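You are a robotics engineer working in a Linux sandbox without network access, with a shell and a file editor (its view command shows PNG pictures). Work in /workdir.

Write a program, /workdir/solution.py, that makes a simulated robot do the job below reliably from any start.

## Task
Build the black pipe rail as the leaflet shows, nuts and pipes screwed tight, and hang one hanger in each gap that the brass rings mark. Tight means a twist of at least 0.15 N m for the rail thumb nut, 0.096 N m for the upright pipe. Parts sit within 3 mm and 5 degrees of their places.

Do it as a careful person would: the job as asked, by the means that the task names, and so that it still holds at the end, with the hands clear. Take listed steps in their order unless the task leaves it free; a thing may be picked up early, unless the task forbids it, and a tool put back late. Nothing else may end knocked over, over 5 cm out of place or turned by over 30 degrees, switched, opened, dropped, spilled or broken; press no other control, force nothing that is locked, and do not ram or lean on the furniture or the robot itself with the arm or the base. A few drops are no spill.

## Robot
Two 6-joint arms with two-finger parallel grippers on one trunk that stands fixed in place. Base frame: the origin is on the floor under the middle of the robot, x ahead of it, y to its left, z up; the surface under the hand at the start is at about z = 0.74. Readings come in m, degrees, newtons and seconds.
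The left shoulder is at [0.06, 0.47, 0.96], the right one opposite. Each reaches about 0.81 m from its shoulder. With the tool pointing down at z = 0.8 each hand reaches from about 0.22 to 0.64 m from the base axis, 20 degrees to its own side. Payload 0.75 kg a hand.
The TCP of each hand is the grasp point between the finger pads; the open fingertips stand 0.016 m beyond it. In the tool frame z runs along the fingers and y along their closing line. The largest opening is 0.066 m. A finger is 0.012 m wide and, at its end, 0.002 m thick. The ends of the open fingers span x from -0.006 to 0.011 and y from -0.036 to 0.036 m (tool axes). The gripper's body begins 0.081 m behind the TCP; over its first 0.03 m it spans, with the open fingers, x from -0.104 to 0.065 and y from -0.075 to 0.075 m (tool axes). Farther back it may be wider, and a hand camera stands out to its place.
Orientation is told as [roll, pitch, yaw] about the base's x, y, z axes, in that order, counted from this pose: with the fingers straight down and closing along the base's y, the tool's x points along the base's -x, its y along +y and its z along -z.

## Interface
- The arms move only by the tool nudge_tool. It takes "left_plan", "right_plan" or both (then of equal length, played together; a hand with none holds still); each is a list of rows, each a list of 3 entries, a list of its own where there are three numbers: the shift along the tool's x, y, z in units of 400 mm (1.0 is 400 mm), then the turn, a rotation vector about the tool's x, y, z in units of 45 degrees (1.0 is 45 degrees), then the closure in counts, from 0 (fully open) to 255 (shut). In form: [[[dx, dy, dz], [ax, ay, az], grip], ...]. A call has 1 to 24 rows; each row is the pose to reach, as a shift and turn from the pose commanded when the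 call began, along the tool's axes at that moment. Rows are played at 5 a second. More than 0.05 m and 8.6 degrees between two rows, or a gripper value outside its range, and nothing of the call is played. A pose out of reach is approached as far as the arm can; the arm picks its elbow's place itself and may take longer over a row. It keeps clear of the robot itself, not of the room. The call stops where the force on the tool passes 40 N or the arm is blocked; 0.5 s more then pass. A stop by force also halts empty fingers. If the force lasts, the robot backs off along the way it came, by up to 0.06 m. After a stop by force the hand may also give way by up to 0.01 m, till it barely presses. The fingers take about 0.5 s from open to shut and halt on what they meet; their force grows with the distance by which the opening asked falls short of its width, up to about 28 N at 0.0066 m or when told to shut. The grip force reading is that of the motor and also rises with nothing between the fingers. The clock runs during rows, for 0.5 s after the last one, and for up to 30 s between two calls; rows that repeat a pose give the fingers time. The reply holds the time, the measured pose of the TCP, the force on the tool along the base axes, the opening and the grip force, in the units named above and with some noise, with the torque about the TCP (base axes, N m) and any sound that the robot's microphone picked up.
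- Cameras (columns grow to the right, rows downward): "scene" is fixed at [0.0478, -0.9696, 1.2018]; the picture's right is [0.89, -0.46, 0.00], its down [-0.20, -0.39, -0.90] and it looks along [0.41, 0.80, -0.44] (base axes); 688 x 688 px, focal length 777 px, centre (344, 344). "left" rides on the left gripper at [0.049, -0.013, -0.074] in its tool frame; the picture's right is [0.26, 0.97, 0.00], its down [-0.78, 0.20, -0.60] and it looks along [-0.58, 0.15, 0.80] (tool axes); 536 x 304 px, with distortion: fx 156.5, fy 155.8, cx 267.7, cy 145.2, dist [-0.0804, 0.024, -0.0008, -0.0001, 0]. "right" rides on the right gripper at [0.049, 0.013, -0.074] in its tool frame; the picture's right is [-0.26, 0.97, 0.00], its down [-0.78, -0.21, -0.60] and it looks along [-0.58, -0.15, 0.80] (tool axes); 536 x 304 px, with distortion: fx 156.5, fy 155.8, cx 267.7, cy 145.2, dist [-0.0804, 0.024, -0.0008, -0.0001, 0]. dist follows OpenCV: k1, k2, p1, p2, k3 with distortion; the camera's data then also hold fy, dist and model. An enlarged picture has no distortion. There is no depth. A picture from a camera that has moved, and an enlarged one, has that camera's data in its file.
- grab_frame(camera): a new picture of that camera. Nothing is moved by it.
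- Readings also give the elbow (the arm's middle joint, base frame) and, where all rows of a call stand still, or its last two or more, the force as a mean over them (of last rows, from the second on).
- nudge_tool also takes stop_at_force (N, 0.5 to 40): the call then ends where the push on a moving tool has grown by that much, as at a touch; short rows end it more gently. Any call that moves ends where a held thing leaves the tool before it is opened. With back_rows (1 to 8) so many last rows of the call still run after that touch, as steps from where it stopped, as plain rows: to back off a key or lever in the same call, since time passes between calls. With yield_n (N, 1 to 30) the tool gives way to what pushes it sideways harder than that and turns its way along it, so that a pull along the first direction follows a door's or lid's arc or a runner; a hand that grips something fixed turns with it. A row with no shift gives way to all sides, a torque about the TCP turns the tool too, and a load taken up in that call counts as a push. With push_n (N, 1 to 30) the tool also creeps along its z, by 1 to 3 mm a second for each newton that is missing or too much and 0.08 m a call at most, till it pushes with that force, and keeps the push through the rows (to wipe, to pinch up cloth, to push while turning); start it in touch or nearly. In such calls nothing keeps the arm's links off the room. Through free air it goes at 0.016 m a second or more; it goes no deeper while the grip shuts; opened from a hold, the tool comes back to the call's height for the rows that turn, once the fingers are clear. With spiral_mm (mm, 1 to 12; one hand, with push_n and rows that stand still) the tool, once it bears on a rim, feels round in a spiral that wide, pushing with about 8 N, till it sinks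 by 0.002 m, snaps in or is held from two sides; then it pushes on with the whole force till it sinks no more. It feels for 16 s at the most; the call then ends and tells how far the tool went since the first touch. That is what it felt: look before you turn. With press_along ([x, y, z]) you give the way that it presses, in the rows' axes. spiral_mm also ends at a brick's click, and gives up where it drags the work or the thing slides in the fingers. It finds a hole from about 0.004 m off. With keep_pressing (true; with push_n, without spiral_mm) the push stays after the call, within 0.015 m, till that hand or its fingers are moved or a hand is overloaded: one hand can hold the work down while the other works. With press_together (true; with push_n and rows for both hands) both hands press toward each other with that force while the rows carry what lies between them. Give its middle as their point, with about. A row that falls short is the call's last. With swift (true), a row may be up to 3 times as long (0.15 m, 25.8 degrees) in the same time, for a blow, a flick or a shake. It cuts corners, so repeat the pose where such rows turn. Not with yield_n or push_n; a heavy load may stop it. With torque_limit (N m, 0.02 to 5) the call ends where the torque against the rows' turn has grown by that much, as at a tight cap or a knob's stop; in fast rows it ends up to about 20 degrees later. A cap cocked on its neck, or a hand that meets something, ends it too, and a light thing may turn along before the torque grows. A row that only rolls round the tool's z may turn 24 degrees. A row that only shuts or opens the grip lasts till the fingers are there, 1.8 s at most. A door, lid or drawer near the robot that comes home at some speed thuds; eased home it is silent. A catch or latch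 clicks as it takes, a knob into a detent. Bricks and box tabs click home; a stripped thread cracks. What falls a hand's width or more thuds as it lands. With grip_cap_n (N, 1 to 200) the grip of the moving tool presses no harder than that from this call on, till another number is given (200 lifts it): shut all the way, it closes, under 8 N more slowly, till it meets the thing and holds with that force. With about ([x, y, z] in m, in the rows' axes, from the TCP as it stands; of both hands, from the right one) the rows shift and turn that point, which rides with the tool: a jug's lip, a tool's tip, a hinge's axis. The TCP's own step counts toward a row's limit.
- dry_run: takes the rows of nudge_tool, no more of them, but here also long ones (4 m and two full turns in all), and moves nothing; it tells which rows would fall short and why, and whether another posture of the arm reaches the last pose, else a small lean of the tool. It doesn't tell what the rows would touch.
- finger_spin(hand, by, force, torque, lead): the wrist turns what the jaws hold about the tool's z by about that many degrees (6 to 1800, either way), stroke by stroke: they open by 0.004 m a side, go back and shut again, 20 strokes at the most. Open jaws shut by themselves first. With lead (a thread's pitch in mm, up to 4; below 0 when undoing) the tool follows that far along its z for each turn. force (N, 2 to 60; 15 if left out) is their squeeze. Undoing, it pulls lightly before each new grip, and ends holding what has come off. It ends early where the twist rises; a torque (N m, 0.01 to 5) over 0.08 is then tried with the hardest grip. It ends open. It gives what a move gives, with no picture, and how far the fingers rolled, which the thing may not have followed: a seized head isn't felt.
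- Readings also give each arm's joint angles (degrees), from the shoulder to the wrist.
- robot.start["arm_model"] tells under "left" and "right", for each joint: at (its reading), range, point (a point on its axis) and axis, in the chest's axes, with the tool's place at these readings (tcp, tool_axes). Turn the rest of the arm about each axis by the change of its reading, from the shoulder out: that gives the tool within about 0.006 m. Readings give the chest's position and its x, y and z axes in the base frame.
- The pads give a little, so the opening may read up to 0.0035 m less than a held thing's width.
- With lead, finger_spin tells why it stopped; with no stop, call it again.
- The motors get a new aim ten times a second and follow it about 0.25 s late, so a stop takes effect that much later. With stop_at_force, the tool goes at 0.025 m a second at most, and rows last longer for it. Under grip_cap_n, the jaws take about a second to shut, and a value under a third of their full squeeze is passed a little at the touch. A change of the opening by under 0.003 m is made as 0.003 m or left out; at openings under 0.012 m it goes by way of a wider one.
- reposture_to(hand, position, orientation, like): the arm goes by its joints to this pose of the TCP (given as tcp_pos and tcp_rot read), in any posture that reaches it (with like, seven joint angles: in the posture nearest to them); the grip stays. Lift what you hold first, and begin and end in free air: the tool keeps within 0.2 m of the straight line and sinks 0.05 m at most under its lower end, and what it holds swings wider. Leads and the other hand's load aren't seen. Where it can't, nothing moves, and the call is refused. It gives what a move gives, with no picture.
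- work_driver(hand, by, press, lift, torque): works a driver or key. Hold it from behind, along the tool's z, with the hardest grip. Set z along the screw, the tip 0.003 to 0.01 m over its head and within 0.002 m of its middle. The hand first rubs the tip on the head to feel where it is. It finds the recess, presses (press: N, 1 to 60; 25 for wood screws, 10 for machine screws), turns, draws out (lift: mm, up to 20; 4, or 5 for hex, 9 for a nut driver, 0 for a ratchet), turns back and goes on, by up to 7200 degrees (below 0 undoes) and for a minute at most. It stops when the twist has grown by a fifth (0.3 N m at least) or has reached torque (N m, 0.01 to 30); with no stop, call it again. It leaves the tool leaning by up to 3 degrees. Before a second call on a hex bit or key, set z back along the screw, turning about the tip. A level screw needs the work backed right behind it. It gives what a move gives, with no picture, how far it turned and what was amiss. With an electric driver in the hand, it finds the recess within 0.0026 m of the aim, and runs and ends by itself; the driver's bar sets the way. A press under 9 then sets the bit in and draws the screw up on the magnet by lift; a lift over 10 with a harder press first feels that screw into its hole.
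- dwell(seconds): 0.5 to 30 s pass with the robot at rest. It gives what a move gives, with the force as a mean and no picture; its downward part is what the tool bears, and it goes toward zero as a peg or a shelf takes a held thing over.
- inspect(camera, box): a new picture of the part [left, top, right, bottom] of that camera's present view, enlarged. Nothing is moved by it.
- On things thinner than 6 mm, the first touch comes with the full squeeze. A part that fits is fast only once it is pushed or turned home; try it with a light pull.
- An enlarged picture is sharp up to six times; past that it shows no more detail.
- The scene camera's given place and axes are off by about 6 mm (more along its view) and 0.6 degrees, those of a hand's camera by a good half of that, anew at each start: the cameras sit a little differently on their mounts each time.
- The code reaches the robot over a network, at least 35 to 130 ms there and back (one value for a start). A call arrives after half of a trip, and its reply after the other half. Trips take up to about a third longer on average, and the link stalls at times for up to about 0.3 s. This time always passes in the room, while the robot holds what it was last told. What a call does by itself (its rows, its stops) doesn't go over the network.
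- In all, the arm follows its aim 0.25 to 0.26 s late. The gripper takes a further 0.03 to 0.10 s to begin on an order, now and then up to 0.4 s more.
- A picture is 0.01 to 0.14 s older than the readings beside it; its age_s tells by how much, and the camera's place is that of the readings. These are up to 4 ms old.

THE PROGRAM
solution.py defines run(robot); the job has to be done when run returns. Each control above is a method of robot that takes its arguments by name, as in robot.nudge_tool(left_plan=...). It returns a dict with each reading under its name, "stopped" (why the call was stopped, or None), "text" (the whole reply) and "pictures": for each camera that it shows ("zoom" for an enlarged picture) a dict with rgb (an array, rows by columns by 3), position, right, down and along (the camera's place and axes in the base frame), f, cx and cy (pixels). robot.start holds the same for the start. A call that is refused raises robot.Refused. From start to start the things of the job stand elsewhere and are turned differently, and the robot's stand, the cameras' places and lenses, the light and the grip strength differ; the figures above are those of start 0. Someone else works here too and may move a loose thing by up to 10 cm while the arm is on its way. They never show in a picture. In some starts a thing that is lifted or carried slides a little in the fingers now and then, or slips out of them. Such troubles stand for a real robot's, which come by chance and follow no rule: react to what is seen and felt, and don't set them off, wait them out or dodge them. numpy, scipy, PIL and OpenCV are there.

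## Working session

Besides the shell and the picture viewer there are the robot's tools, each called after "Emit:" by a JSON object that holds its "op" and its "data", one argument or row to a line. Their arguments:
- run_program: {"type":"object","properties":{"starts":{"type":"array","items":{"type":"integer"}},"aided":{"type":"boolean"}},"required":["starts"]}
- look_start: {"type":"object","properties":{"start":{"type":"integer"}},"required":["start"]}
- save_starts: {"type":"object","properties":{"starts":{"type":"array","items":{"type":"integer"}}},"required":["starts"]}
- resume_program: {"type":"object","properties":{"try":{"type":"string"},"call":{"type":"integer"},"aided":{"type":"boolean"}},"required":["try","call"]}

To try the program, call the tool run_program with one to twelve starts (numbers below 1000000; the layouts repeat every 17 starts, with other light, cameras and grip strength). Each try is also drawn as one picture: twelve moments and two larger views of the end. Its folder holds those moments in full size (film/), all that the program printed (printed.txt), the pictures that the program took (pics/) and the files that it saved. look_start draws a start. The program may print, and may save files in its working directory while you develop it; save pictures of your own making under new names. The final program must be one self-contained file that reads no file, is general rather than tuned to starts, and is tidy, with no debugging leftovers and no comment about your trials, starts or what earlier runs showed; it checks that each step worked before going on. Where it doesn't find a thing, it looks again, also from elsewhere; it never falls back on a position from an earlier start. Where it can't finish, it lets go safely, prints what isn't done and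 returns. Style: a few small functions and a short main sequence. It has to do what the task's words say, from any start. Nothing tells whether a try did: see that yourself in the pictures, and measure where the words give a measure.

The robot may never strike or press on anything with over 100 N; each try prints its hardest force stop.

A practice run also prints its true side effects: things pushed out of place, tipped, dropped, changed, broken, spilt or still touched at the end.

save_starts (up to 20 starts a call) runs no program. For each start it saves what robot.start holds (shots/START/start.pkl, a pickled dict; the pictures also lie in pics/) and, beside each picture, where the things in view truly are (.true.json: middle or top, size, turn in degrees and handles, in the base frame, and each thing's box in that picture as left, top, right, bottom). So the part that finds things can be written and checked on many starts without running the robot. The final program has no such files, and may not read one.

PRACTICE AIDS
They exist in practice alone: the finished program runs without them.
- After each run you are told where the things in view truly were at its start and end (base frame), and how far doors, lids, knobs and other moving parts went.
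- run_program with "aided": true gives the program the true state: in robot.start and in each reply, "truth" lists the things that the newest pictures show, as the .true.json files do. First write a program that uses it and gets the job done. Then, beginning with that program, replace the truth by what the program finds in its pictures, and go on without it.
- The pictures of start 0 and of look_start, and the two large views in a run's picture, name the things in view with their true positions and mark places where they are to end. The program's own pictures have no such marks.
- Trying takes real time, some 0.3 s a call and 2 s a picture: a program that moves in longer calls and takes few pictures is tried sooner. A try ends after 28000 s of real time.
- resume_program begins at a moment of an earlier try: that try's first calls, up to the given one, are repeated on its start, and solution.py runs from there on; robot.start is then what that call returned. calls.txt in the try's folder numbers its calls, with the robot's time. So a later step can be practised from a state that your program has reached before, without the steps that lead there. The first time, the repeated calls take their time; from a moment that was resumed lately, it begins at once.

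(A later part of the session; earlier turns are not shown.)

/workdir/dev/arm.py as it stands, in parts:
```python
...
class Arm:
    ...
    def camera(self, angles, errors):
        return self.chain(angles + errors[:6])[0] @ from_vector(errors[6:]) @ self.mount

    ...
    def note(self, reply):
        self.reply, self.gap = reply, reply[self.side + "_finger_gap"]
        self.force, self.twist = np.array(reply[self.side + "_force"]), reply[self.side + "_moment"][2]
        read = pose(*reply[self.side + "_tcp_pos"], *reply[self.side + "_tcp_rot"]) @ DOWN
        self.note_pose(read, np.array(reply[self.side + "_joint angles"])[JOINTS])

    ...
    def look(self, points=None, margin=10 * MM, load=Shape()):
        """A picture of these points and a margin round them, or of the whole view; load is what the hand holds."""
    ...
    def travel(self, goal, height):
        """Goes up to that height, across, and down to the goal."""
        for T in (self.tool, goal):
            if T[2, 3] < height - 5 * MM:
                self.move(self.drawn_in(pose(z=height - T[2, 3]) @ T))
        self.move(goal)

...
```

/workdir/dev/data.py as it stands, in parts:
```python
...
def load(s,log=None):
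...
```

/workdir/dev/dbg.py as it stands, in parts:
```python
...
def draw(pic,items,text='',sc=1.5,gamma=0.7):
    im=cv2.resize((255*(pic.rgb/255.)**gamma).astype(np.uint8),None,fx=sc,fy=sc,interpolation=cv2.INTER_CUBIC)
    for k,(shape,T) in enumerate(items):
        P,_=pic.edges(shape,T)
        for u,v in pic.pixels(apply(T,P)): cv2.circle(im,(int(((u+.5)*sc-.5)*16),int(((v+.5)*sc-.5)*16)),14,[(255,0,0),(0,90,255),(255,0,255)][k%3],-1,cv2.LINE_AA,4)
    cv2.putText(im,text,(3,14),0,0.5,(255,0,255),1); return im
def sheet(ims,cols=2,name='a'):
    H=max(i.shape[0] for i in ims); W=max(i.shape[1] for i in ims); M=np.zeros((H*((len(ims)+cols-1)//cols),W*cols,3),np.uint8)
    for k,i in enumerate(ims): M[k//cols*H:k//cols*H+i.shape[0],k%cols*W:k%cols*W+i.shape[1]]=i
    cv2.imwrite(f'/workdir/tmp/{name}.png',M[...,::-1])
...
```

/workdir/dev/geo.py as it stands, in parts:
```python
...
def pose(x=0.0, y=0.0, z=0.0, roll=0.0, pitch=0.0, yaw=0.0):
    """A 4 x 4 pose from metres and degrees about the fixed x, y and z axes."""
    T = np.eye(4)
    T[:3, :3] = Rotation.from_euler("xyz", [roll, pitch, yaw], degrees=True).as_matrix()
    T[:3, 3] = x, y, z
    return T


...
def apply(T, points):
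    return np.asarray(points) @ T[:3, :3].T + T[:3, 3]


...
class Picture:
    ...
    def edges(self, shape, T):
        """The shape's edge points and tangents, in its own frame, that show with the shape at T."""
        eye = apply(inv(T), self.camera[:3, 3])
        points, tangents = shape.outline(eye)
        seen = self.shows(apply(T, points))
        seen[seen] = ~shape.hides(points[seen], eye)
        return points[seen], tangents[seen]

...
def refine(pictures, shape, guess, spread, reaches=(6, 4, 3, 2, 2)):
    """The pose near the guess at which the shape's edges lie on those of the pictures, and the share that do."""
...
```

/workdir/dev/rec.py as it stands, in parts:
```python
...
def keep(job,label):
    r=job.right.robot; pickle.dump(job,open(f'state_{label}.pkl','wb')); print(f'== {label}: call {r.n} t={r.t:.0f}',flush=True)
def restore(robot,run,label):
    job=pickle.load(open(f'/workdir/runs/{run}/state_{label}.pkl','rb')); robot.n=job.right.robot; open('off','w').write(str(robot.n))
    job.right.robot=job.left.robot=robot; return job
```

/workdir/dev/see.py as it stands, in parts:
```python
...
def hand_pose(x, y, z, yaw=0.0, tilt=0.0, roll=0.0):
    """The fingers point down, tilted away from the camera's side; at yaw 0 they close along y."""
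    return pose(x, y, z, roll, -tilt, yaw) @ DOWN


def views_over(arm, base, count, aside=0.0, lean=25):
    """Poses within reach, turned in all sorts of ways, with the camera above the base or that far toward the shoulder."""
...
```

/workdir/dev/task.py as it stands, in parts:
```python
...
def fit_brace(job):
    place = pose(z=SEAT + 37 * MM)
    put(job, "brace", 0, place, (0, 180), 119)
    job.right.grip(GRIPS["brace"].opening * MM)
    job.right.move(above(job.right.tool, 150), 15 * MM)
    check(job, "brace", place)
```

```bash
cd /workdir; cat dev/task.py
```

```text
from drag import *

# ---------------------------------------------------------------- taking and placing

SAFE = 0.97
PLATFORM = np.array([(0.19, y, z) for y in np.arange(-0.7, 0.7, 0.01) for z in (0.78, 0.83)])
Grip = namedtuple("Grip", "height aside width opening yaws")
ROUND = range(0, 360, 15)
GRIPS = {"nut": Grip(14, -2.5, 23, 36, ROUND), "collar": Grip(12, -2.5, 24.5, 38, ROUND),
         "flange": Grip(7, -2.5, 27.5, 44, (90, 270)), "pipe": Grip(120, -2.5, 16.5, 36, ROUND),
         "brace": Grip(0, 10, 43.5, 60, (0, 180))}


def pinch(height, yaw, aside):
    """The tool's pose in a part's frame with the fingertips at this height, in mm."""
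    return pose(z=height * MM, yaw=yaw) @ DOWN @ pose(aside * MM, 0, -16 * MM)


class Job:
    """The two arms and what is known of the work: the base's pose, what is built on it, and the loose parts."""

    def __init__(self, robot):
        self.right, self.left = Arm(robot, "right"), Arm(robot, "left")
        self.base, self.built, self.things = None, BASE, []

    def obstacles(self, but=None):
        loose = [apply(T, LOOKS[name].shape.points()) for name, T in self.things if T is not but]
        return np.concatenate(loose + [apply(self.base, self.built.points()), PLATFORM])

    def post(self, end):
        return self.base @ pose(end * POST, 0, SEAT)


def clearance(tool, gap, points):
    return (fingers(gap) + PALM + CAMERA).distance(apply(inv(tool), points))


def best_of(arm, tools, gap, points):
    """The index of the tool's pose that is within reach, clear of the points, and turns the wrist least."""
    def merit(tool):
        angles = arm.angles_for(tool)
        if angles is None or arm.angles_for(above(tool, 40)) is None:
            return -np.inf
        return min(clearance(tool, gap, points), 0.012) - 2e-5 * abs(angles[5])
    return int(np.argmax([merit(tool) for tool in tools]))


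def in_hand(arm, name, held):
    """Where the part truly sits in the hand."""
    if abs(arm.gap / MM - GRIPS[name].width) > 3:
        raise Trouble(f"the {name} is not in the hand")
    T, share = sight(arm, LOOKS[name].shape, arm.tool @ held, 3, turns=np.arange(-4, 4.1, 0.5), spread=(2, 2, 1, 0.5, 0.5, 2),
                     pivot=arm.tool @ pose(z=12 * MM, roll=90))
    d=R(arm.tool @ held,T); (abs(d).max()>.8 or share<.6) and print('  inhand',name,d,'%.2f'%share,arm.gap)
    return inv(arm.tool) @ T


def take(job, name, T):
    """Picks up the part that was seen at T. Gives its pose in the hand."""
    arm, grip, look = job.right, GRIPS[name], LOOKS[name]
    points = job.obstacles(but=T)
    job.things = [thing for thing in job.things if thing[1] is not T]
    pinches = [pinch(grip.height, yaw, grip.aside) for yaw in grip.yaws]
    hand = pinches[best_of(arm, [level(T) @ hand for hand in pinches], grip.opening * MM, points)]
    arm.grip(grip.opening * MM)
    arm.travel(above(level(T) @ hand, 45), SAFE)
    T, share = sight(arm, look.shape, T, turns=(-4, 0, 4) if name == "flange" else (0,), spread=(5, 5, 3, 2, 2, 4))
    if share < 0.55:
        raise Trouble(f"the {name} is no longer where it was")
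    arm.arrive(above(level(T) @ hand, 25 * (name == "pipe")), (1, 1, 1))
    if name == "pipe":
        arm.step((0, 0, -25 * MM), rows=2)
    arm.grip(0)
    held = inv(arm.tool) @ T
    print('take',name,(T[:3,3]*1e3).round(1),'%.2f'%share,'miss',arm.miss(level(T)@hand),'clear %.3f'%clearance(arm.tool,grip.opening*MM,points))
    arm.move(above(arm.tool, 40), 10 * MM)
    if abs(arm.gap / MM - grip.width) > 3:
        raise Trouble(f"the {name} is not in the hand")
    return held


def lower(arm, way, stride=3, push=7):
    """Goes down by that many mm, or until the hand pushes on something. Gives how many mm it fell short."""
    goal, free, asked = arm.tool[2, 3] / MM - way, arm.force[2], 0
    left = way
    while left > 0.3 and arm.force[2] - free < push and asked - (way - left) < push:
        step = min(stride, left + 1)
        arm.step((0, 0, -step * MM))
        asked, left = asked + step, arm.tool[2, 3] / MM - goal
    print('  lower %.1f left %.1f'%(way,left),arm.force)
    return left


def let_go(arm, name):
    arm.grip(GRIPS[name].opening * MM)
    arm.move(arm.drawn_in(above(arm.tool, 45)), 15 * MM)


def park(job, name, T, spot):
    """Sets a part that lies in the base's way down on the base."""
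    arm, held = job.right, take(job, name, T)
    places = [job.base @ pose(*spot, SEAT, yaw=yaw) for yaw in ROUND]
    place = places[best_of(arm, [T @ inv(held) for T in places], 0.04, job.obstacles())]
    arm.travel(above(place, 8) @ inv(held), SAFE)
    lower(arm, (arm.tool @ held)[2, 3] / MM - place[2, 3] / MM + 2)
    job.things.append((name, arm.tool @ held))
    let_go(arm, name)


def swept(base, plan):
    """The base's poses along the plan."""
    places = [np.array([[*base[:2, 3], yaw_of(base)]])]
    for pull in plan:
        places.append(trailed(places[-1], pull[:1].astype(int), pull[None, 1:]))
    return [pose(x, y, base[2, 3], yaw=yaw) for x, y, yaw in np.concatenate(places)]


def aboard(base, T, margin=0.0):
    return beyond_box(apply(inv(base), T[:3, 3]), 0.34, 0.14) < margin


def slide_base(job):
    """Pulls the base by its studs until both arms reach it; small parts in its way ride on it."""
    arm, spots = job.right, [(x, y) for y in (-0.03, 0.03) for x in (0, -0.05, 0.05)]
    pictures, job.things = survey(arm, job.base)
    obstacles = clutter(pictures, job.base)
    for name, T in job.things:
        if LOOKS[name].cue is brass and T[2, 3] < job.base[2, 3] - 0.01:
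            obstacles[norm(cells_in(T), axis=-1) < 0.018] *= 0.1
    for _ in range(16):
        plan = plan_slide(obstacles, job.base, arm, job.left)
        if overreach(np.array([[*job.base[:2, 3], yaw_of(job.base)]]), arm, job.left)[0] < 0.008 or not len(plan):
            return
        run = plan[np.cumsum(plan[:, 0] != plan[0, 0]) == 0][:6]
        path = swept(job.base, run)
        print('plan',''.join(str(int(m[0])) for m in plan),'from',job.base[:2,3].round(3),round(yaw_of(job.base)),'next',path[-1][:2,3].round(3),round(yaw_of(path[-1])))
        for name, T in list(job.things):
            if LOOKS[name].cue is brass and not aboard(job.base, T) and any(aboard(base, T, 0.025) for base in path):
                park(job, name, T, spots.pop(0))
        pull_stud(arm, apply(job.base, STUDS[int(run[0, 0])]), run[:, 1:])
        before, job.base = job.base, find_base(arm, path[-1])
        job.things = [(name, job.base @ inv(before) @ T if aboard(before, T) else T) for name, T in job.things]
        obstacles[beyond_box(cells_in(job.base), 0.34, 0.14) < 0] = 0


# ---------------------------------------------------------------- building with the right hand

def fetch(job, name):
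    """Finds a loose part of that name and picks it up. Gives its pose in the hand."""
    for _ in range(5):
        loose = [T for thing, T in job.things if thing == name]
        if not loose:
            job.things = survey(job.right, job.base)[1]
            continue
        try:
            return take(job, name, max(loose, key=lambda T: T[1, 3]))
        except Trouble as trouble:
            print('  trouble',trouble)
            let_go(job.right, name)
            job.things = []
    raise Trouble(f"no {name} could be picked up")


def R(a,b): return (to_vector(inv(a)@b)*np.repeat([1e3,1/DEG],3)).round(1)


def sight_post(job, end, load=Shape()):
    """Learns the base's pose anew from the end at which the right hand is."""
    points = job.built.points()
    points = points[(end or -np.sign(job.right.tool[:3, 0] @ job.base[:3, 0])) * points[:, 0] > 0.08]
    T, share = sight(job.right, job.built, job.base, spread=(5, 5, 1.5, 0.2, 0.2, 1), points=points, load=load)
    print('  post',R(job.base,T),'%.2f'%share)
    if share < 0.45:
        raise Trouble("the base is not where it was")
    job.base = level(T)


def height(job, held, place):
    """How many mm the held part is above its place."""
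    return (inv(job.base @ place) @ job.right.tool @ held)[2, 3] / MM


def enter(job, name, held, end, place, rim):
    """Brings the held part over the rim that is so many mm above its place, and some way past it. Gives its pose in the hand."""
    arm, shape = job.right, LOOKS[name].shape
    for _ in range(5):
        arm.travel(arm.drawn_in(above(job.base @ place, rim + 25) @ inv(held) @ pose(-0.04, 0.04)), SAFE)
        held = in_hand(arm, name, held)
        sight_post(job, end, shape.at(held))
        arm.arrive(above(job.base @ place, rim + 1) @ inv(held))
        print('  at',R(job.base@place,arm.tool@held))
        if lower(arm, 8) > 3:
            print('  at',R(job.base@place,arm.tool@held))
            arm.play([arm.angles + arm.slack] * 2, push_n=8, spiral_mm=4)
            print('  spiral',R(job.base@place,arm.tool@held),arm.force)
        held = in_hand(arm, name, held)
        if height(job, held, place) < rim - 3.5:
            return held
        arm.move(above(arm.tool, 25))
    raise Trouble(f"the {name} does not go in")


def put(job, name, end, place, yaws, rim, lowest=-2):
    """Fetches a part and lowers it over the rim, down to that many mm above its place or onto what stops it. Gives its pose."""
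    arm, held = job.right, fetch(job, name)
    places = [place @ pose(yaw=yaw) for yaw in yaws]
    tools = [above(job.base @ T, max(lowest, 0)) @ inv(held) for T in places]
    place = places[best_of(arm, tools, GRIPS[name].opening * MM, job.obstacles())]
    held = enter(job, name, held, end, place, rim)
    if height(job, held, place) > lowest + 30:
        arm.move(above(job.base @ place, lowest + 6) @ inv(held), 8 * MM, stop_at_force=20)
        print('  at',R(job.base@place,arm.tool@held),arm.force)
    if arm.force[2] < 8:
        lower(arm, height(job, held, place) - lowest)
    print('  at',R(job.base@place,arm.tool@held))
    return arm.tool @ held


def check(job, name, place):
    T, share = sight(job.right, LOOKS[name].shape, job.base @ place, 4)
    print(name,R(job.base@place,T),'%.2f'%share)
    job.built += LOOKS[name].shape.at(place)


def fit_flange(job, end):
    place = pose(end * POST, 0, SEAT)
    put(job, "flange", end, place, (0, 180), 21)
    let_go(job.right, "flange")
    check(job, "flange", place)


def regrip(arm, name, T):
    """Lets go of the part at T, turns back above it, and takes it anew on the wrist's axis. Gives its pose."""
    grip = GRIPS[name]
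    arm.grip(grip.opening * MM)
    arm.move(above(arm.tool, 22))
    arm.roll(-165 - arm.angles[5], torque_limit=0.4)
    T, share = sight(arm, LOOKS[name].shape, T, 4, spread=(1, 1, 2, 0.5, 0.5, 0.1))
    if share < 0.5:
        raise Trouble(f"the {name} is not where it was left")
    goal = pose(*T[:3, 3], yaw=yaw_of(arm.tool @ DOWN)) @ pinch(grip.height + 1, 0, 0)
    arm.arrive(goal, (0.9, 1.1, 1))
    print('  regrip %.2f'%share,arm.miss(goal).round(1),end='')
    if abs(arm.grip(0) / MM - grip.width) > 3:
        raise Trouble(f"the fingers missed the {name}")
    return T


def wring(arm):
    """Turns on in small steps until the slipping fingers walk off. Gives the second highest twist."""
    start, twists = arm.tool[:2, 3], []
    while len(twists) < 2 or len(twists) < 8 and norm(arm.tool[:2, 3] - start) < 2 * MM:
        arm.roll(6)
        twists.append(arm.twist)
    print(twists,end='')
    return sorted(twists)[-2]


def screw(job, name, T, seat, torque):
    """Turns the part at T in, stroke by stroke, until it takes well over that torque."""
    arm, running, peaks = job.right, [], [0]
    for _ in range(20):
        T = regrip(arm, name, T)
        arm.step((0, 0, -1 * MM))
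        if peaks[-1] > 0.04 or arm.roll(290, 13, torque_limit=0.06):
            peaks.append(wring(arm) - np.median(running or [0.12]))
        else:
            running.append(arm.twist)
        print(R(job.base@seat,T)[:3],'J6 %.0f'%arm.angles[5],arm.twist,'%.2f'%peaks[-1])
        if sum(peak > 1.3 * torque for peak in peaks) > 1 or sum(peak > torque for peak in peaks) > 3:
            return let_go(arm, name)
    raise Trouble(f"the {name} does not get tight")


def fit_nut(job, end, side):
    place = pose(end * POST, side * STUD, SEAT + 5 * MM)
    screw(job, "nut", put(job, "nut", end, place, ROUND, 16), place, 0.15)
    check(job, "nut", place)


def fit_pipe(job, end):
    place = pose(end * POST, 0, SEAT + 6 * MM)
    screw(job, "pipe", put(job, "pipe", end, place, ROUND, 11), place, 0.096)
    check(job, "pipe", place)


def fit_collar(job, end):
    place = pose(end * POST, 0, SEAT + 17 * MM)
    put(job, "collar", end, place, ROUND, 139, 41)
    job.right.grip(GRIPS["collar"].opening * MM)
    job.right.move(above(job.right.tool, 110), 15 * MM)
    check(job, "collar", place)


def fit_brace(job):
    place = pose(z=SEAT + 37 * MM)
    put(job, "brace", 0, place, (0, 180), 119)
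    job.right.grip(GRIPS["brace"].opening * MM)
    job.right.move(above(job.right.tool, 150), 15 * MM)
    check(job, "brace", place)
```

```bash
cd /workdir; cat dev/drag.py dev/rec.py dev/exp.py dev/dbg.py dev/t20.py dev/fs.py dev/v8.py
```

```text
from see import *

# ---------------------------------------------------------------- sliding the base to where both arms reach it

STUDS = np.array([(x, y, 0) for x in (-POST, POST) for y in (-STUD, STUD)])


def turned(vectors, yaw):
    c, s = np.cos(yaw * DEG), np.sin(yaw * DEG)
    return np.stack([vectors[..., 0] * c - vectors[..., 1] * s, vectors[..., 0] * s + vectors[..., 1] * c], -1)


def overreach(places, right, left):
    """By how many metres the arms would have to overreach with the base at these places: rows of x, y and yaw."""
    yaw = (places[:, 2] + 90) % 180 - 90

    def point(*offset):
        return places[:, :2] + turned(np.array(offset), yaw)
    over = [norm(point(x, 0) - right.pivots[0, :2], axis=1) - 0.54 for x in (POST, -POST)]
    over += [norm(point(x, 0.213) - left.pivots[0, :2], axis=1) - 0.55 for x in (0.081, -0.081)]
    return np.maximum(over + [0.26 - point(-POST, 0)[:, 0], (abs(yaw - 10) - 15) * 0.003], 0).sum(0)


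def trailed(places, studs, pulls):
    """Where the base comes to lie when these studs are moved by the pulls."""
    lever = turned(STUDS[studs], places[:, 2])
    swing = lever[:, 0] * pulls[:, 1] - lever[:, 1] * pulls[:, 0]
    yaw = places[:, 2] + swing / (0.145 ** 2 + POST ** 2 + STUD ** 2) / DEG
    return np.c_[places[:, :2] + lever + pulls - turned(STUDS[studs], yaw), yaw]


def plan_slide(obstacles, base, right, left):
    """Pulls, each a stud and its shift, that bring the base within reach of both arms and brush few things on the way."""
    brushed = np.array([box_sums(obstacles, 0.34, 0.14, yaw) + 0.1 * box_sums(obstacles, 0.37, 0.17, yaw)
                        for yaw in range(0, 180, 4)], np.float32)

    def toll(places):
        i, j = np.clip((places[:, :2] - AREA[0, 0]) / CELL + 0.5, 0, np.array(obstacles.shape) - 1).astype(int).T
        return 1 + 3e4 * brushed[np.round(places[:, 2] / 4).astype(int) % 45, i, j]
    moves = np.array([(stud, *turned(np.array([0.016, 0]), way)) for stud in range(4) for way in range(0, 360, 30)])
    places, spent, plans = np.array([[*base[:2, 3], yaw_of(base)]]), np.zeros(1), np.zeros((1, 0), int)
    best = (np.inf, [])
    for _ in range(40):
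        total = spent + 2e4 * overreach(places, right, left) + 5 * toll(places)
        best = min(best, (total.min(), list(plans[total.argmin()])))
        kept = np.argsort(total)[:2500]
        before, move = np.repeat(kept, len(moves)), np.tile(np.arange(len(moves)), len(kept))
        studs = moves[move, 0].astype(int)
        places = trailed(places[before], studs, moves[move, 1:])
        stretch = norm(places[:, :2] + turned(STUDS[studs], places[:, 2]) - right.pivots[0, :2], axis=1)
        last = moves[plans[before, -1]] if plans.size else moves[move] - (1, 0, 0)
        change = np.where(last[:, 0] == studs, 100 * norm(last - moves[move], axis=1), 25)
        spent = spent[before] + toll(places) + change + 1e4 * (stretch > 0.655)
        order = np.argsort(spent)
        cells = np.round(np.c_[places / (0.008, 0.008, 4), studs][order]) @ (1, 1e3, 1e6, 1e9)
        kept = order[np.unique(cells, return_index=True)[1]]
        places, spent, plans = places[kept], spent[kept], np.c_[plans[before[kept]], move[kept]]
    return moves[best[1]]


def pull_stud(arm, start, shifts):
    """Takes the stud that stands at start and moves it by the shifts; the soft arm sinks as it pushes, so it aims higher then."""
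    points = start + np.cumsum(np.pad(shifts, ((1, 0), (0, 1))), axis=0)
    stretch = norm(points[:, :2] - arm.pivots[0, :2], axis=1).max()
    tilt = np.arcsin(np.clip((stretch - 0.53) / 0.21, 0, 0.6)) / DEG
    points[1:, 2] += 5 * MM * unit(shifts) @ unit(start[:2] - arm.pivots[0, :2])
    holds = [hand_pose(x, y, z + 13 * MM, arm.heading(start), tilt) @ pose(-3 * MM, 0, -10 * MM) for x, y, z in points]
    arm.grip(0.04)
    arm.travel(pose(z=0.04) @ holds[0], 0.96)
    arm.arrive(holds[0], (2, 2, 3))
    if 3 * MM < arm.grip(0) < 8 * MM:
        arm.follow([arm.angles_for(hold, arm.angles) for hold in holds[1:]]); print('  pulled',((arm.tool-holds[-1])[:3,3]*1e3).round(),arm.reply['right_force'],round(tilt))
    arm.grip(0.04)
    arm.move(arm.drawn_in(pose(z=0.04) @ arm.tool))
    arm.grip(OPEN)
"""dev helper: wraps the robot, keeps a log of calls in log.pkl, fit pictures in fits/, and job states for resuming"""
import pickle, os, cv2, numpy as np
from dbg import draw
class Rec:
    def __init__(s,robot):
        s._r=robot; s.log=[]; s.start=robot.start; s.Refused=robot.Refused; s.tag=None; s.n=0; s.t=0; s.note=''
        s._add('start',{},robot.start); os.makedirs('fits',exist_ok=True); s.fits=open('fits.txt','w')
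    def _add(s,name,kw,r):
        e={k:v for k,v in r.items() if k not in('pictures','truth')}
        if s.tag is not None or name=='start': e['pictures']={c:dict(p) for c,p in r.get('pictures',{}).items()}
        s.log.append((name,kw,e,s.tag)); s.t=r.get('time',s.t)
        odd=[l for l in r.get('text','').split('\n') if l and not l.startswith(("left","right","chest","time","stops so"))]
        if name!='inspect' and name!='start' and odd: print('  !',s.n,' '.join(odd).replace('; the commanded pose is now the measured one','').replace('stopped in row','row').replace(' (right hand): the torque grew by the amount asked',' T')[:200])
    def seen(s,picture,shape,T,share):
        im=draw(picture,[(shape,T)],'%d %.2f'%(s.n,share),sc=1); cv2.imwrite('fits/%d.jpg'%s.n,im[...,::-1])
        print(s.n,len(shape.edges),(T[:3,3]*1e3).round(1),'%.2f'%share,file=s.fits,flush=True)
    def __getattr__(s,name):
        if name.startswith('_'): raise AttributeError(name)
        f=getattr(s._r,name)
        def g(**kw):
            r=f(**kw); s.n+=1; s._add(name,kw,r); return r
        return g
    def save(s): pickle.dump(s.log,open('log.pkl','wb'))
    def __reduce__(s): return (int,(s.n,))
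def keep(job,label):
    r=job.right.robot; pickle.dump(job,open(f'state_{label}.pkl','wb')); print(f'== {label}: call {r.n} t={r.t:.0f}',flush=True)
def restore(robot,run,label):
    job=pickle.load(open(f'/workdir/runs/{run}/state_{label}.pkl','rb')); robot.n=job.right.robot; open('off','w').write(str(robot.n))
    job.right.robot=job.left.robot=robot; return job
"""dev helpers for aided experiments"""
from arm import *
from dbg import draw, sheet, U, pickle, fit_dims
from rec import Rec
import traceback
ERR={0:[-0.1,-0.01,0.15,0.04,0.39,-0.93,0.82,1.7,4.65,-0.07,0.54,0],4:[-0.43,0.41,-0.22,-0.3,1.4,-0.29,0.34,1.83,-3.7,0.15,-0.11,0],13:[1.74,0.49,-0.43,-4.36,0.04,3.27,-2.98,-1.5,-1.64,0.18,0.13,0]}
def start_no():
    import os; return int(os.getcwd().split('start')[-1].split('_')[0])
def known(a):
    e=np.array(ERR[start_no()],float); e[6:]/=U; a.errors=e
def truth(r,n): return [pose(*t['centre'][:2],t['foot_top_z'][0],yaw=t['yaw']) for t in r['truth'] if t['name']==n]
def wrap(f):
    def run(robot):
        import contextlib
        robot=Rec(robot)
        with open('out.txt','w',buffering=1) as o, contextlib.redirect_stdout(o):
            try: f(robot)
            except Exception as e: print('EXC',' < '.join(f'{f.name}:{f.lineno}' for f in traceback.extract_tb(e.__traceback__)[:0:-1]),repr(e))
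        robot.save(); print(open('out.txt').read().strip().split('\n')[-1][:200])
    return run
def shot(pic,items,name):
    cv2.imwrite(f'dbg_{name}.png',draw(pic,items,name,sc=1)[...,::-1])
def find(a,shape,guess,span=8,turns=(0,),spread=(5,5,3,.5,.5,3),name=None,pts=None):
    p=a.look(apply(guess,shape.edges[:,0]) if pts is None else pts,span*MM)
    T=search([p],shape,guess,(span,span,0),turns); T,s=refine([p],shape,T,spread)
    print('find',name,to_vector(inv(guess)@T)*U,'%.2f'%s)
    if name: shot(p,[(shape,T)],name)
    return T
def upright(T): return pose(*T[:3,3],yaw=yaw_of(T))
def say(a,t=""): print(t,(a.tool[:3,3]*1e3).round(1),"F",a.reply[a.side+"_force"],"M",a.reply[a.side+"_moment"],"gap",a.gap,a.reply["stopped"],[l for l in a.reply["text"].split("\n") if not l.startswith(("left","right","chest","time","stopped"))] or "")
def scene(robot,P,size):
    z=robot.start['pictures']['scene']; d=P-z['position']; Z=d@z['along']; x,y=z['cx']+z['f']*(d@z['right'])/Z,z['cy']+z['f']*(d@z['down'])/Z; h=z['f']*size/2/Z
    robot.inspect(camera='scene',box=[int(max(x-h,0)),int(max(y-h,0)),int(min(x+h,688)),int(min(y+h,688))])
def hold(z,yaw=0,x=-0.0025): return pose(z=z*MM,yaw=yaw)@DOWN@pose(x,0,-0.016)
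def pick(a,shape,T,G,gap,name,turns=(0,)):
    a.grip(gap); a.move(pose(z=0.1)@T@G); a.move(pose(z=0.035)@T@G)
    T=upright(find(a,shape,T,name=name,turns=turns,spread=(5,5,2,.3,.3,3)))
    a.arrive(T@G,(1,1,1)); print('miss',a.miss(T@G)); a.grip(0); say(a,'grip')
    H=inv(a.tool)@T; a.move(pose(z=0.05)@a.tool,10*MM)
    return inhand(a,shape,H,name+'h')
def inhand(a,shape,H,name):
    T=a.tool@H; p=a.look(apply(T,shape.edges[:,0]),4*MM); T,s=refine([p],shape,a.tool@H,(2,2,1,2,2,2)); shot(p,[(shape,T)],name)
    print('inhand',to_vector(inv(a.tool@H)@T)*U,'%.2f'%s); return inv(a.tool)@T
def show_plan(O,path,name='plan'):
    from see import AREA,CELL
    im=np.repeat(255-120*O[...,None],3,2).astype(np.uint8).copy()
    for k,T in enumerate(path):
        c=(apply(T,[(.17,.07,0),(-.17,.07,0),(-.17,-.07,0),(.17,-.07,0)])[:,:2]-AREA[0,0])/CELL
        if k%3==0 or k==len(path)-1: cv2.polylines(im,[c[:,::-1].astype(np.int32)],True,(255,0,0) if k==len(path)-1 else (0,0,255) if k==0 else (0,180,0),1)
    im=im[::-1,::-1][:,160:480].copy()
    if name: cv2.imwrite(f'dbg_{name}.png',im[...,::-1])
    return im
from geo import *
import pickle
np.set_printoptions(precision=2,suppress=True,linewidth=170)
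U=np.repeat([1e3,1/DEG],3)
def tool(r,side='right'): return pose(*r[side+'_tcp_pos'],*r[side+'_tcp_rot'])@DOWN
def campose(p):
    T=np.eye(4); T[:3,:3]=Rotation.from_matrix(np.array([p['right'],p['down'],p['along']]).T).as_matrix(); T[:3,3]=p['position']; return T
def draw(pic,items,text='',sc=1.5,gamma=0.7):
    im=cv2.resize((255*(pic.rgb/255.)**gamma).astype(np.uint8),None,fx=sc,fy=sc,interpolation=cv2.INTER_CUBIC)
    for k,(shape,T) in enumerate(items):
        P,_=pic.edges(shape,T)
        for u,v in pic.pixels(apply(T,P)): cv2.circle(im,(int(((u+.5)*sc-.5)*16),int(((v+.5)*sc-.5)*16)),14,[(255,0,0),(0,90,255),(255,0,255)][k%3],-1,cv2.LINE_AA,4)
    cv2.putText(im,text,(3,14),0,0.5,(255,0,255),1); return im
def sheet(ims,cols=2,name='a'):
    H=max(i.shape[0] for i in ims); W=max(i.shape[1] for i in ims); M=np.zeros((H*((len(ims)+cols-1)//cols),W*cols,3),np.uint8)
    for k,i in enumerate(ims): M[k//cols*H:k//cols*H+i.shape[0],k%cols*W:k%cols*W+i.shape[1]]=i
    cv2.imwrite(f'/workdir/tmp/{name}.png',M[...,::-1])
def fit_dims(make,d0,items,sd=1.0,reaches=(8,6,4,3,2,2),spread=(5,5,5,3,3,3)):
    """items: list of ([pictures],T). make(dims)->Shape with a fixed number of points"""
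    d0=np.array(d0,float); nd=len(d0); x=np.zeros(nd+6*len(items))
    sp=np.r_[np.broadcast_to(sd,nd),np.tile(np.array(spread)/U,len(items))]
    for reach in reaches:
        S=make(d0+x[:nd]); pairs=[]
        for k,(pics,T0) in enumerate(items):
            T=T0@from_vector(x[nd+6*k:nd+6*k+6])
            for p in pics:
                eye=apply(inv(T),p.camera[:3,3]); P,t=S.outline(eye); seen=p.shows(apply(T,P))&~S.hides(P,eye)
                if not seen.any(): continue
                W=apply(T,P[seen]); uv=p.pixels(W); n=p.normals(W,t[seen]@T[:3,:3].T); o,w=p.nearest_edges(uv,n,reach)
                pairs.append((k,p,eye,seen,uv+o[:,None]*n,n,w))
        cache={}
        def misses(x):
            key=x[:nd].tobytes()
            if key not in cache: cache[key]=make(d0+x[:nd])
            S=cache[key]
            return np.concatenate([((p.pixels(apply(items[k][1]@from_vector(x[nd+6*k:nd+6*k+6]),S.outline(eye)[0][seen]))-uv)*n).sum(1) for k,p,eye,seen,uv,n,w in pairs])
        x,cov=adjust(misses,np.concatenate([p[-1] for p in pairs]),x,sp,reach)
    print('dims',d0+x[:nd],'+-',np.sqrt(np.diag(cov))[:nd],'med %.2f'%np.median(abs(misses(x))))
    return make(d0+x[:nd]),[T@from_vector(x[nd+6*k:nd+6*k+6]) for k,(p,T) in enumerate(items)]
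from data import *
from see import *
def tagged(run):
    L=pickle.load(open(run+'/log.pkl','rb'))
    class R: start=L[0][2]
    a=Arm(R,'right'); a.errors,B=pickle.load(open(run+'/cal.pkl','rb'))[:2]; out=[]
    for n,kw,r,tag in L[1:]:
        if n=='inspect' and tag is not None:
            class Fake:
                def inspect(self,**k): return r
            a.robot=Fake(); a.still=True; out.append((tag,a.look()))
        elif 'left_tcp_pos' in r: a.note(r)
    return a,B,out
if __name__=='__main__':
    G={k:[] for k in PARTS}
    for run in sorted(glob.glob('../runs/020_*')):
        a,B,P=tagged(run); H={k:[] for k in PARTS}
        for (name,guess,v),p in P:
            if v<.6: continue
            for nm in ([name,'collar'] if name=='nut' else [name]):
                if name in('flange','pipe') and v<.62: continue
                T,s=fit(p,PARTS[nm],guess,12)
                if s>.68:
                    for g in H[nm]:
                        if norm(g[1][:2,3]-T[:2,3])<.012: g[0].append(p); break
                    else: H[nm].append(([p],T))
        for k in H: G[k]+=[g for g in H[k] if len(g[0])>1]
    pickle.dump(G,open('../tmp/G.pkl','wb')); print({k:[len(g[0]) for g in v] for k,v in G.items()})
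"""sheet of fit pictures: fs.py RUN n n n"""
import sys,glob,cv2,numpy as np,os
from dbg import sheet
ims=[]; run=None; W=int(os.environ.get('W',450))
for a in sys.argv[1:]:
    if '_' in a: run=glob.glob('/workdir/runs/'+a+'*')[0]; F=sorted(glob.glob(run+'/fits/*.jpg'),key=lambda f:int(os.path.basename(f)[:-4])); continue
    f=F[int(a)] if a[0]=='-' else glob.glob(run+'/pics/*%03d*.png'%int(a[1:]))[0] if a[0]=='p' else f'{run}/fits/{a}.jpg'
    im=cv2.imread(f)[...,::-1]; s=W/max(im.shape); ims.append(cv2.resize(im,None,fx=s,fy=s,interpolation=cv2.INTER_AREA))
if os.path.exists('/workdir/tmp/a.png'): os.remove('/workdir/tmp/a.png')
sheet(ims,min(len(ims),int(os.environ.get('C',3))))
from v7 import *
def rail(d):
    h,r,ring,pitch,bead,b0,b1,sr,sh,er=d
    X=pose(0,0,h*MM,pitch=90)
    tube=rod(r,-b0,b0,n=50)+join(circle(ring,pitch*k+e,n=24)+rod(ring,pitch*k-1,pitch*k+1,n=1) for k in range(-2,3) for e in(-1,1))+join(rod(bead,*sorted((s*b0,s*b1)),n=3)+circle(bead,s*b0,n=32)+circle(bead,s*b1,n=32)+rod(er,*sorted((s*b1,s*117)),n=5) for s in(1,-1))
    return tube.at(X)+join(rod(sr,0,sh,x,n=5)+circle(sr,0,x,n=32)+circle(sr,sh,x,n=32)+rod(er,sh,h-8,x,n=2) for x in(125,-125))
go(rail,[28,8.4,10.3,31.5,13,98,104,13.8,14,11.4],[95,99,-3,-1],pose(0.43,0.327,0.744,yaw=-2),span=(12,12,6),turns=(-2,0,2),spread=(5,5,5,1,1,2),sd=2.)
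def hanger(d):
    c,ri,ro,tip,nx,nz,n2,sx,sz,ez,iz,bar,a0=d
    arc=lambda r,A:[(r*np.cos(a*DEG),c+r*np.sin(a*DEG)) for a in A]
    A=np.linspace(a0,tip,17)
    outer=[(-75,0),(75,0),(75,ez),(sx,sz),(5,nz),(nx,n2-3.5)]+arc(ro,A)+arc(ri,A[::-1])+[(-nx,n2),(-5,nz),(-sx,sz),(-75,ez),(-75,0)]
    inner=[(-68,bar),(68,bar),(68,ez-1),(0,iz),(-68,ez-1),(-68,bar)]
    N=lambda a,b:1 if norm(np.subtract(a,b))<5.9 else 3 if norm(np.subtract(a,b))<30 else 15
    if not hasattr(hanger,'n'): hanger.n=[[N(a,b) for a,b in zip(p,p[1:])] for p in(outer,inner)]
    return join(line((a[0],2.5,a[1]),(b[0],2.5,b[1]),step=norm(np.subtract(a,b))/n) for p,ns in zip((outer,inner),hanger.n) for a,b,n in zip(p,p[1:],ns))
go(hanger,[87,12.5,18,185,3.2,49,63.5,69,21,13,41,5,-38],[103,107,-5],pose(0.301,0.214,0.744,yaw=88),span=(12,8,8),turns=(-2,0,2),spread=(5,5,5,2,2,2),sd=[1]*3+[5]+[1.5]*8+[5])
sheet([ims[k] for k in (0,1,3,4,5,6)],3)
```

```bash
cd /workdir; cat > solution.py <<'E'
import sys; sys.path.insert(0,'/workdir/dev')
from exp import wrap, say
from rec import keep, restore
from task import *
@wrap
def run(robot):
    job=restore(robot,'027_start119','collars'); job.right.note(robot.start); job.left.note(robot.start)
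    fit_brace(job); keep(job,'brace')
    a=job.right; a.travel(hand_pose(.3,-.5,1.05),1.05); keep(job,'parked')
    a=job.left
    for k,view in enumerate(views_over(a,job.base,8,.25,40)):
        robot.tag=None; a.travel(view,1.0); robot.tag=('whole',k); a.look()
        if k==0:
            robot.tag=('fing',k); a.look(apply(a.tool, [(0, 0.04, 0.02), (0, -0.04, 0.02), (0, 0, -0.02)]))
        for end in (1,-1):
            robot.tag=('end',k,end); a.look(apply(job.base,[(x*end,y,z) for x in (.07,.17) for y in(-.07,.07) for z in (0,.16)]),.02)
    robot.tag=None
    keep(job,'viewed')
E
tail -5 runs/027_start119/out.txt
```

```text
  at [-0.8  0.1 40.1  0.1  0.2 -0.1] [0.2 1.7 2.7]
  lower 4.1 left 0.9 [-0.5  0.6 11.9]
  at [-0.3  0.2 36.9  0.1  0.1 -0.2]
collar [-0.6 -0.1  0.1 -0.1 -0.2 -0. ] 0.67
== collars: call 1519 t=2166
```

Emit:
{"op": "resume_program", "data": {
  "try": "027_start119",
  "call": 1519
}}

```text
start 119: the program ran to its end; ended at 2265 s after 93 calls; force stops 0; side effects: none; picture: runs/029_start119/film.png
truly, at the start (base frame, m): oak base middle [0.408, -0.157, 0.761], turned -91.0 degrees; pipe flange middle [0.372, -0.4, 0.752], turned -90.0 degrees; brass collar middle [0.436, -0.395, 0.754], turned 93.0 degrees; pipe flange middle [0.372, -0.492, 0.752], turned -90.0 degrees; brass collar middle [0.47, -0.459, 0.754], turned -47.0 degrees; oak brace middle [0.42, -0.564, 0.763], turned 0.0 degrees; top rail middle [0.38, 0.282, 0.763], turned 164.0 degrees; small hanger middle [0.298, 0.15, 0.796], turned -4.0 degrees; small hanger middle [0.332, 0.148, 0.796], turned -4.0 degrees; small hanger middle [0.366, 0.146, 0.796], turned -4.0 degrees; small hanger middle [0.4, 0.143, 0.796], turned -4.0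 degrees; small hanger middle [0.434, 0.141, 0.796], turned -4.0 degrees; small hanger middle [0.468, 0.138, 0.796], turned -4.0 degrees; rail thumb nut middle [0.295, -0.381, 0.754], turned -90.0 degrees; rail thumb nut middle [0.275, -0.273, 0.75], turned 144.0 degrees; upright pipe middle [0.535, -0.4, 0.819], turned -90.0 degrees
truly, at the end (base frame, m): oak base middle [0.373, -0.207, 0.761], turned -153.0 degrees; pipe flange middle [0.484, -0.149, 0.77], turned 27.0 degrees; brass collar middle [0.485, -0.149, 0.789], turned 119.0 degrees; pipe flange middle [0.261, -0.263, 0.77], turned 27.0 degrees; brass collar middle [0.261, -0.264, 0.789], turned -5.0 degrees; oak brace middle [0.373, -0.208, 0.804], turned 27.0 degrees; top rail middle [0.38, 0.282, 0.763], turned 164.0 degrees; small hanger middle [0.298, 0.15, 0.796], turned -4.0 degrees; small hanger middle [0.332, 0.148, 0.796], turned -4.0 degrees; small hanger middle [0.366, 0.146, 0.796], turned -4.0 degrees; small hanger middle [0.4, 0.143, 0.796], turned -4.0 degrees; small hanger middle [0.434, 0.141, 0.796], turned -4.0 degrees; small hanger middle [0.468, 0.138, 0.796], turned -4.0 degrees; rail thumb nut middle [0.249, -0.239, 0.777], turned 165.0 degrees; rail thumb nut middle [0.471, -0.124, 0.777], turned -53.0 degrees; upright pipe middle [0.484, -0.149, 0.842], turned -62.0 degrees
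== viewed: call 1612 t=2265
```

```bash
cd /workdir; cat runs/029_start119/out.txt; ls runs/029_start119/ runs/029_start119/pics | head -70
```

```text
take brace [ 418.6 -566.6  757.1] 0.95 miss [0.6  0.75 0.29] clear 0.143
  post [-0.2 -0.4 -0.1 -0.   0.   0.1] 0.78
  at [ -0.1  -0.4 119.8   0.1   0.1  -0. ]
  lower 8.0 left -0.8 [0.6 1.3 3.1]
  inhand brace [ 2.4 -0.  -0.2  0.   0.2 -0.1] 0.91 0.0432
  at [ 3.8 -0.9  5.3 -0.  -0.5 -0.4] [3.7 2.9 6.9]
  lower 7.3 left 0.4 [ 0.8  1.4 14.5]
  at [ 3.4 -0.6 -1.6 -0.  -0.6 -0.4]
brace [-0.4 -0.7 -1.4  0.4 -0.3 -0.1] 0.74
== brace: call 1557 t=2216
== parked: call 1559 t=2220
== viewed: call 1612 t=2265
runs/029_start119/:
calls.txt
film
film.png
fits
fits.txt
log.pkl
off
out.txt
pics
printed.txt
solution.py
state_brace.pkl
state_parked.pkl
state_viewed.pkl

runs/029_start119/pics:
1597_zoom.json
1597_zoom.png
1603_zoom.json
1603_zoom.png
1614_zoom.json
1614_zoom.png
1615_zoom.json
1615_zoom.png
1626_zoom.json
1626_zoom.png
1635_zoom.json
1635_zoom.png
1642_zoom.json
1642_zoom.png
1643_zoom.json
1643_zoom.png
1644_zoom.json
1644_zoom.png
1645_zoom.json
1645_zoom.png
1649_zoom.json
1649_zoom.png
1650_zoom.json
1650_zoom.png
1651_zoom.json
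1651_zoom.png
1655_zoom.json
1655_zoom.png
1656_zoom.json
1656_zoom.png
1657_zoom.json
1657_zoom.png
1661_zoom.json
1661_zoom.png
1662_zoom.json
1662_zoom.png
1663_zoom.json
1663_zoom.png
1668_zoom.json
1668_zoom.png
1669_zoom.json
1669_zoom.png
1670_zoom.json
1670_zoom.png
1675_zoom.json
1675_zoom.png
1676_zoom.json
1676_zoom.png
1677_zoom.json
1677_zoom.png
1682_zoom.json
1682_zoom.png
1683_zoom.json
```

View /workdir/runs/029_start119/film.png

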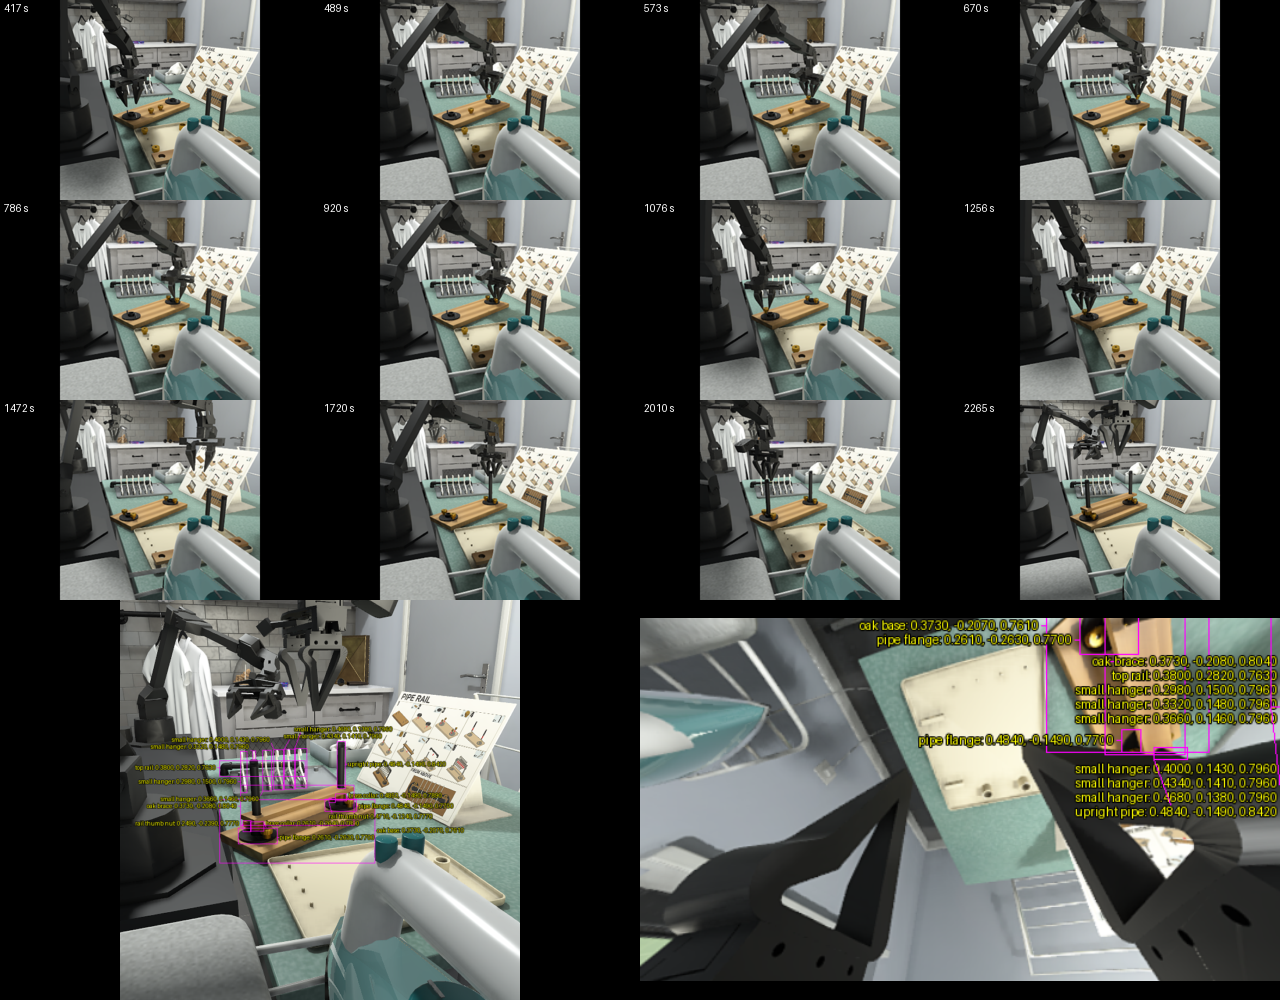

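```bash
cd /workdir/dev; cat > t25.py <<'E'
from task import *
from dbg import *
import rec
def tagged(run,side,state):
    L=pickle.load(open(run+'/log.pkl','rb')); job=pickle.load(open(run+f'/state_{state}.pkl','rb'))
    a=getattr(job,side); out=[]
    for n,kw,r,tag in L[1:]:
        if n=='inspect' and tag is not None and kw['camera']==side:
            class Fake:
                def inspect(self,**k): return r
            a.robot=Fake(); a.still=True; out.append((tag,a.look()))
        elif 'left_tcp_pos' in r: a.note(r)
    return job,a,out
if __name__=='__main__':
    job,a,P=tagged('../runs/029_start119','left','viewed')
    sheet([draw(p,[(job.built,job.base)],str(t),sc=450/p.rgb.shape[1]) for t,p in P if t[0]=='whole'],3)
E
python t25.py
```

```text
(no output)
```

View /workdir/tmp/a.png

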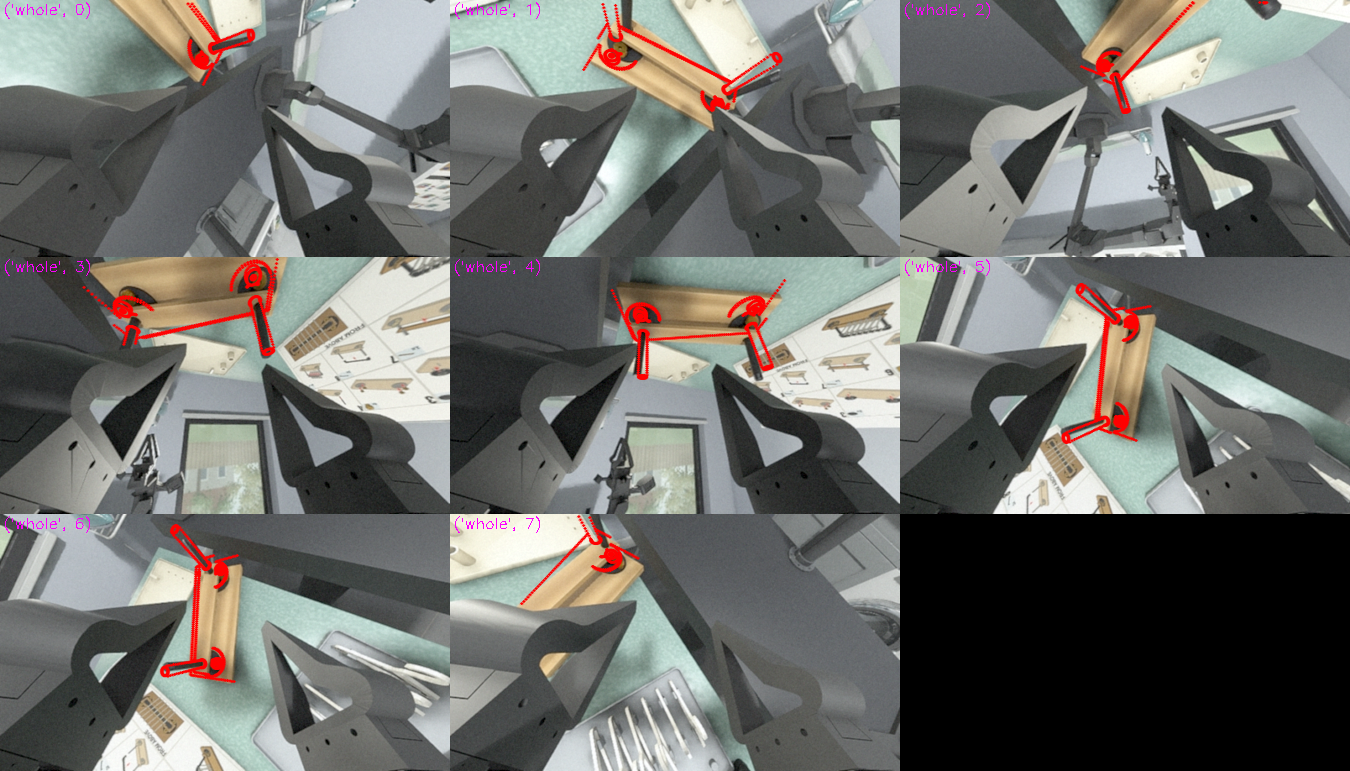

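```bash
cd /workdir/dev; cat > t26.py <<'E'
from t25 import *
import time
job,a,P=tagged('../runs/029_start119','left','viewed')
D={t:p for t,p in P}
def facing(point,eye):
    T=pose(*point); T[:3,:3]=Rotation.align_vectors([eye-point],[(0,0,1)])[0].as_matrix(); return T
ims=[]; S=[]
for k in range(8):
    p=D['whole',k]; t=time.time()
    pts=p.edges(job.built,job.base)[0]; c=apply(job.base,pts.mean(0))
    T,s=fit(p,job.built,job.base,45,range(-6,7,2),(8,8,15,3,3,3),facing(c,p.camera[:3,3]))
    Z=[D['end',k,e] for e in(1,-1)]
    T2,s2=refine(Z,job.built,T,(8,8,8,3,3,2),(10,6,4,3,2))
    print(k,len(pts),R(job.base,T),'%.2f'%s,R(job.base,T2),'%.2f'%s2,round(time.time()-t,1))
    ims+=[draw(z,[(job.built,T2)],str(k),sc=340/max(z.rgb.shape)) for z in Z]
    S+=[(z,inv(z.camera)@T2) for z in Z]
sheet(ims,4)
E
python t26.py
```

```text
0 325 [  5.6 -13.4  13.7  -1.1  -6.7  -4.3] 0.60 [  6.9 -10.4  16.1  -1.   -7.2  -3.3] 0.61 0.3
1 569 [-11.9  -4.8   3.6  -0.8  -5.7  -4.6] 0.71 [-11.8  -5.1   3.3  -0.9  -6.   -4.4] 0.69 0.5
2 378 [13.5 -4.3  8.5 -0.5 -6.7 -2.2] 0.60 [12.2 -6.4  6.1 -0.6 -6.6 -2.5] 0.69 0.3
3 622 [11.7 -1.1 -6.8 -0.2 -5.2 -3.2] 0.68 [11.8 -1.3 -7.3 -0.3 -5.1 -3.3] 0.65 0.5
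4 664 [  1.3 -12.6   8.9  -0.7  -4.9  -4.3] 0.66 [  1.2 -12.8   8.6  -1.2  -4.9  -4.1] 0.74 0.5
5 678 [ 3.8 -5.6 -7.9 -2.  -4.7 -2.9] 0.67 [ 4.5 -5.9 -8.3 -2.  -4.7 -2.9] 0.74 0.5
6 685 [ 2.9  2.4 -4.8 -4.6 -4.  -4.3] 0.44 [ 3.1  0.6 -6.7 -3.5 -3.8 -3.8] 0.38 0.5
7 278 [-6.6  0.7 -5.5 -1.4 -4.2 -3.2] 0.69 [-7.2  1.1 -5.4 -1.  -4.9 -2.6] 0.67 0.2
```

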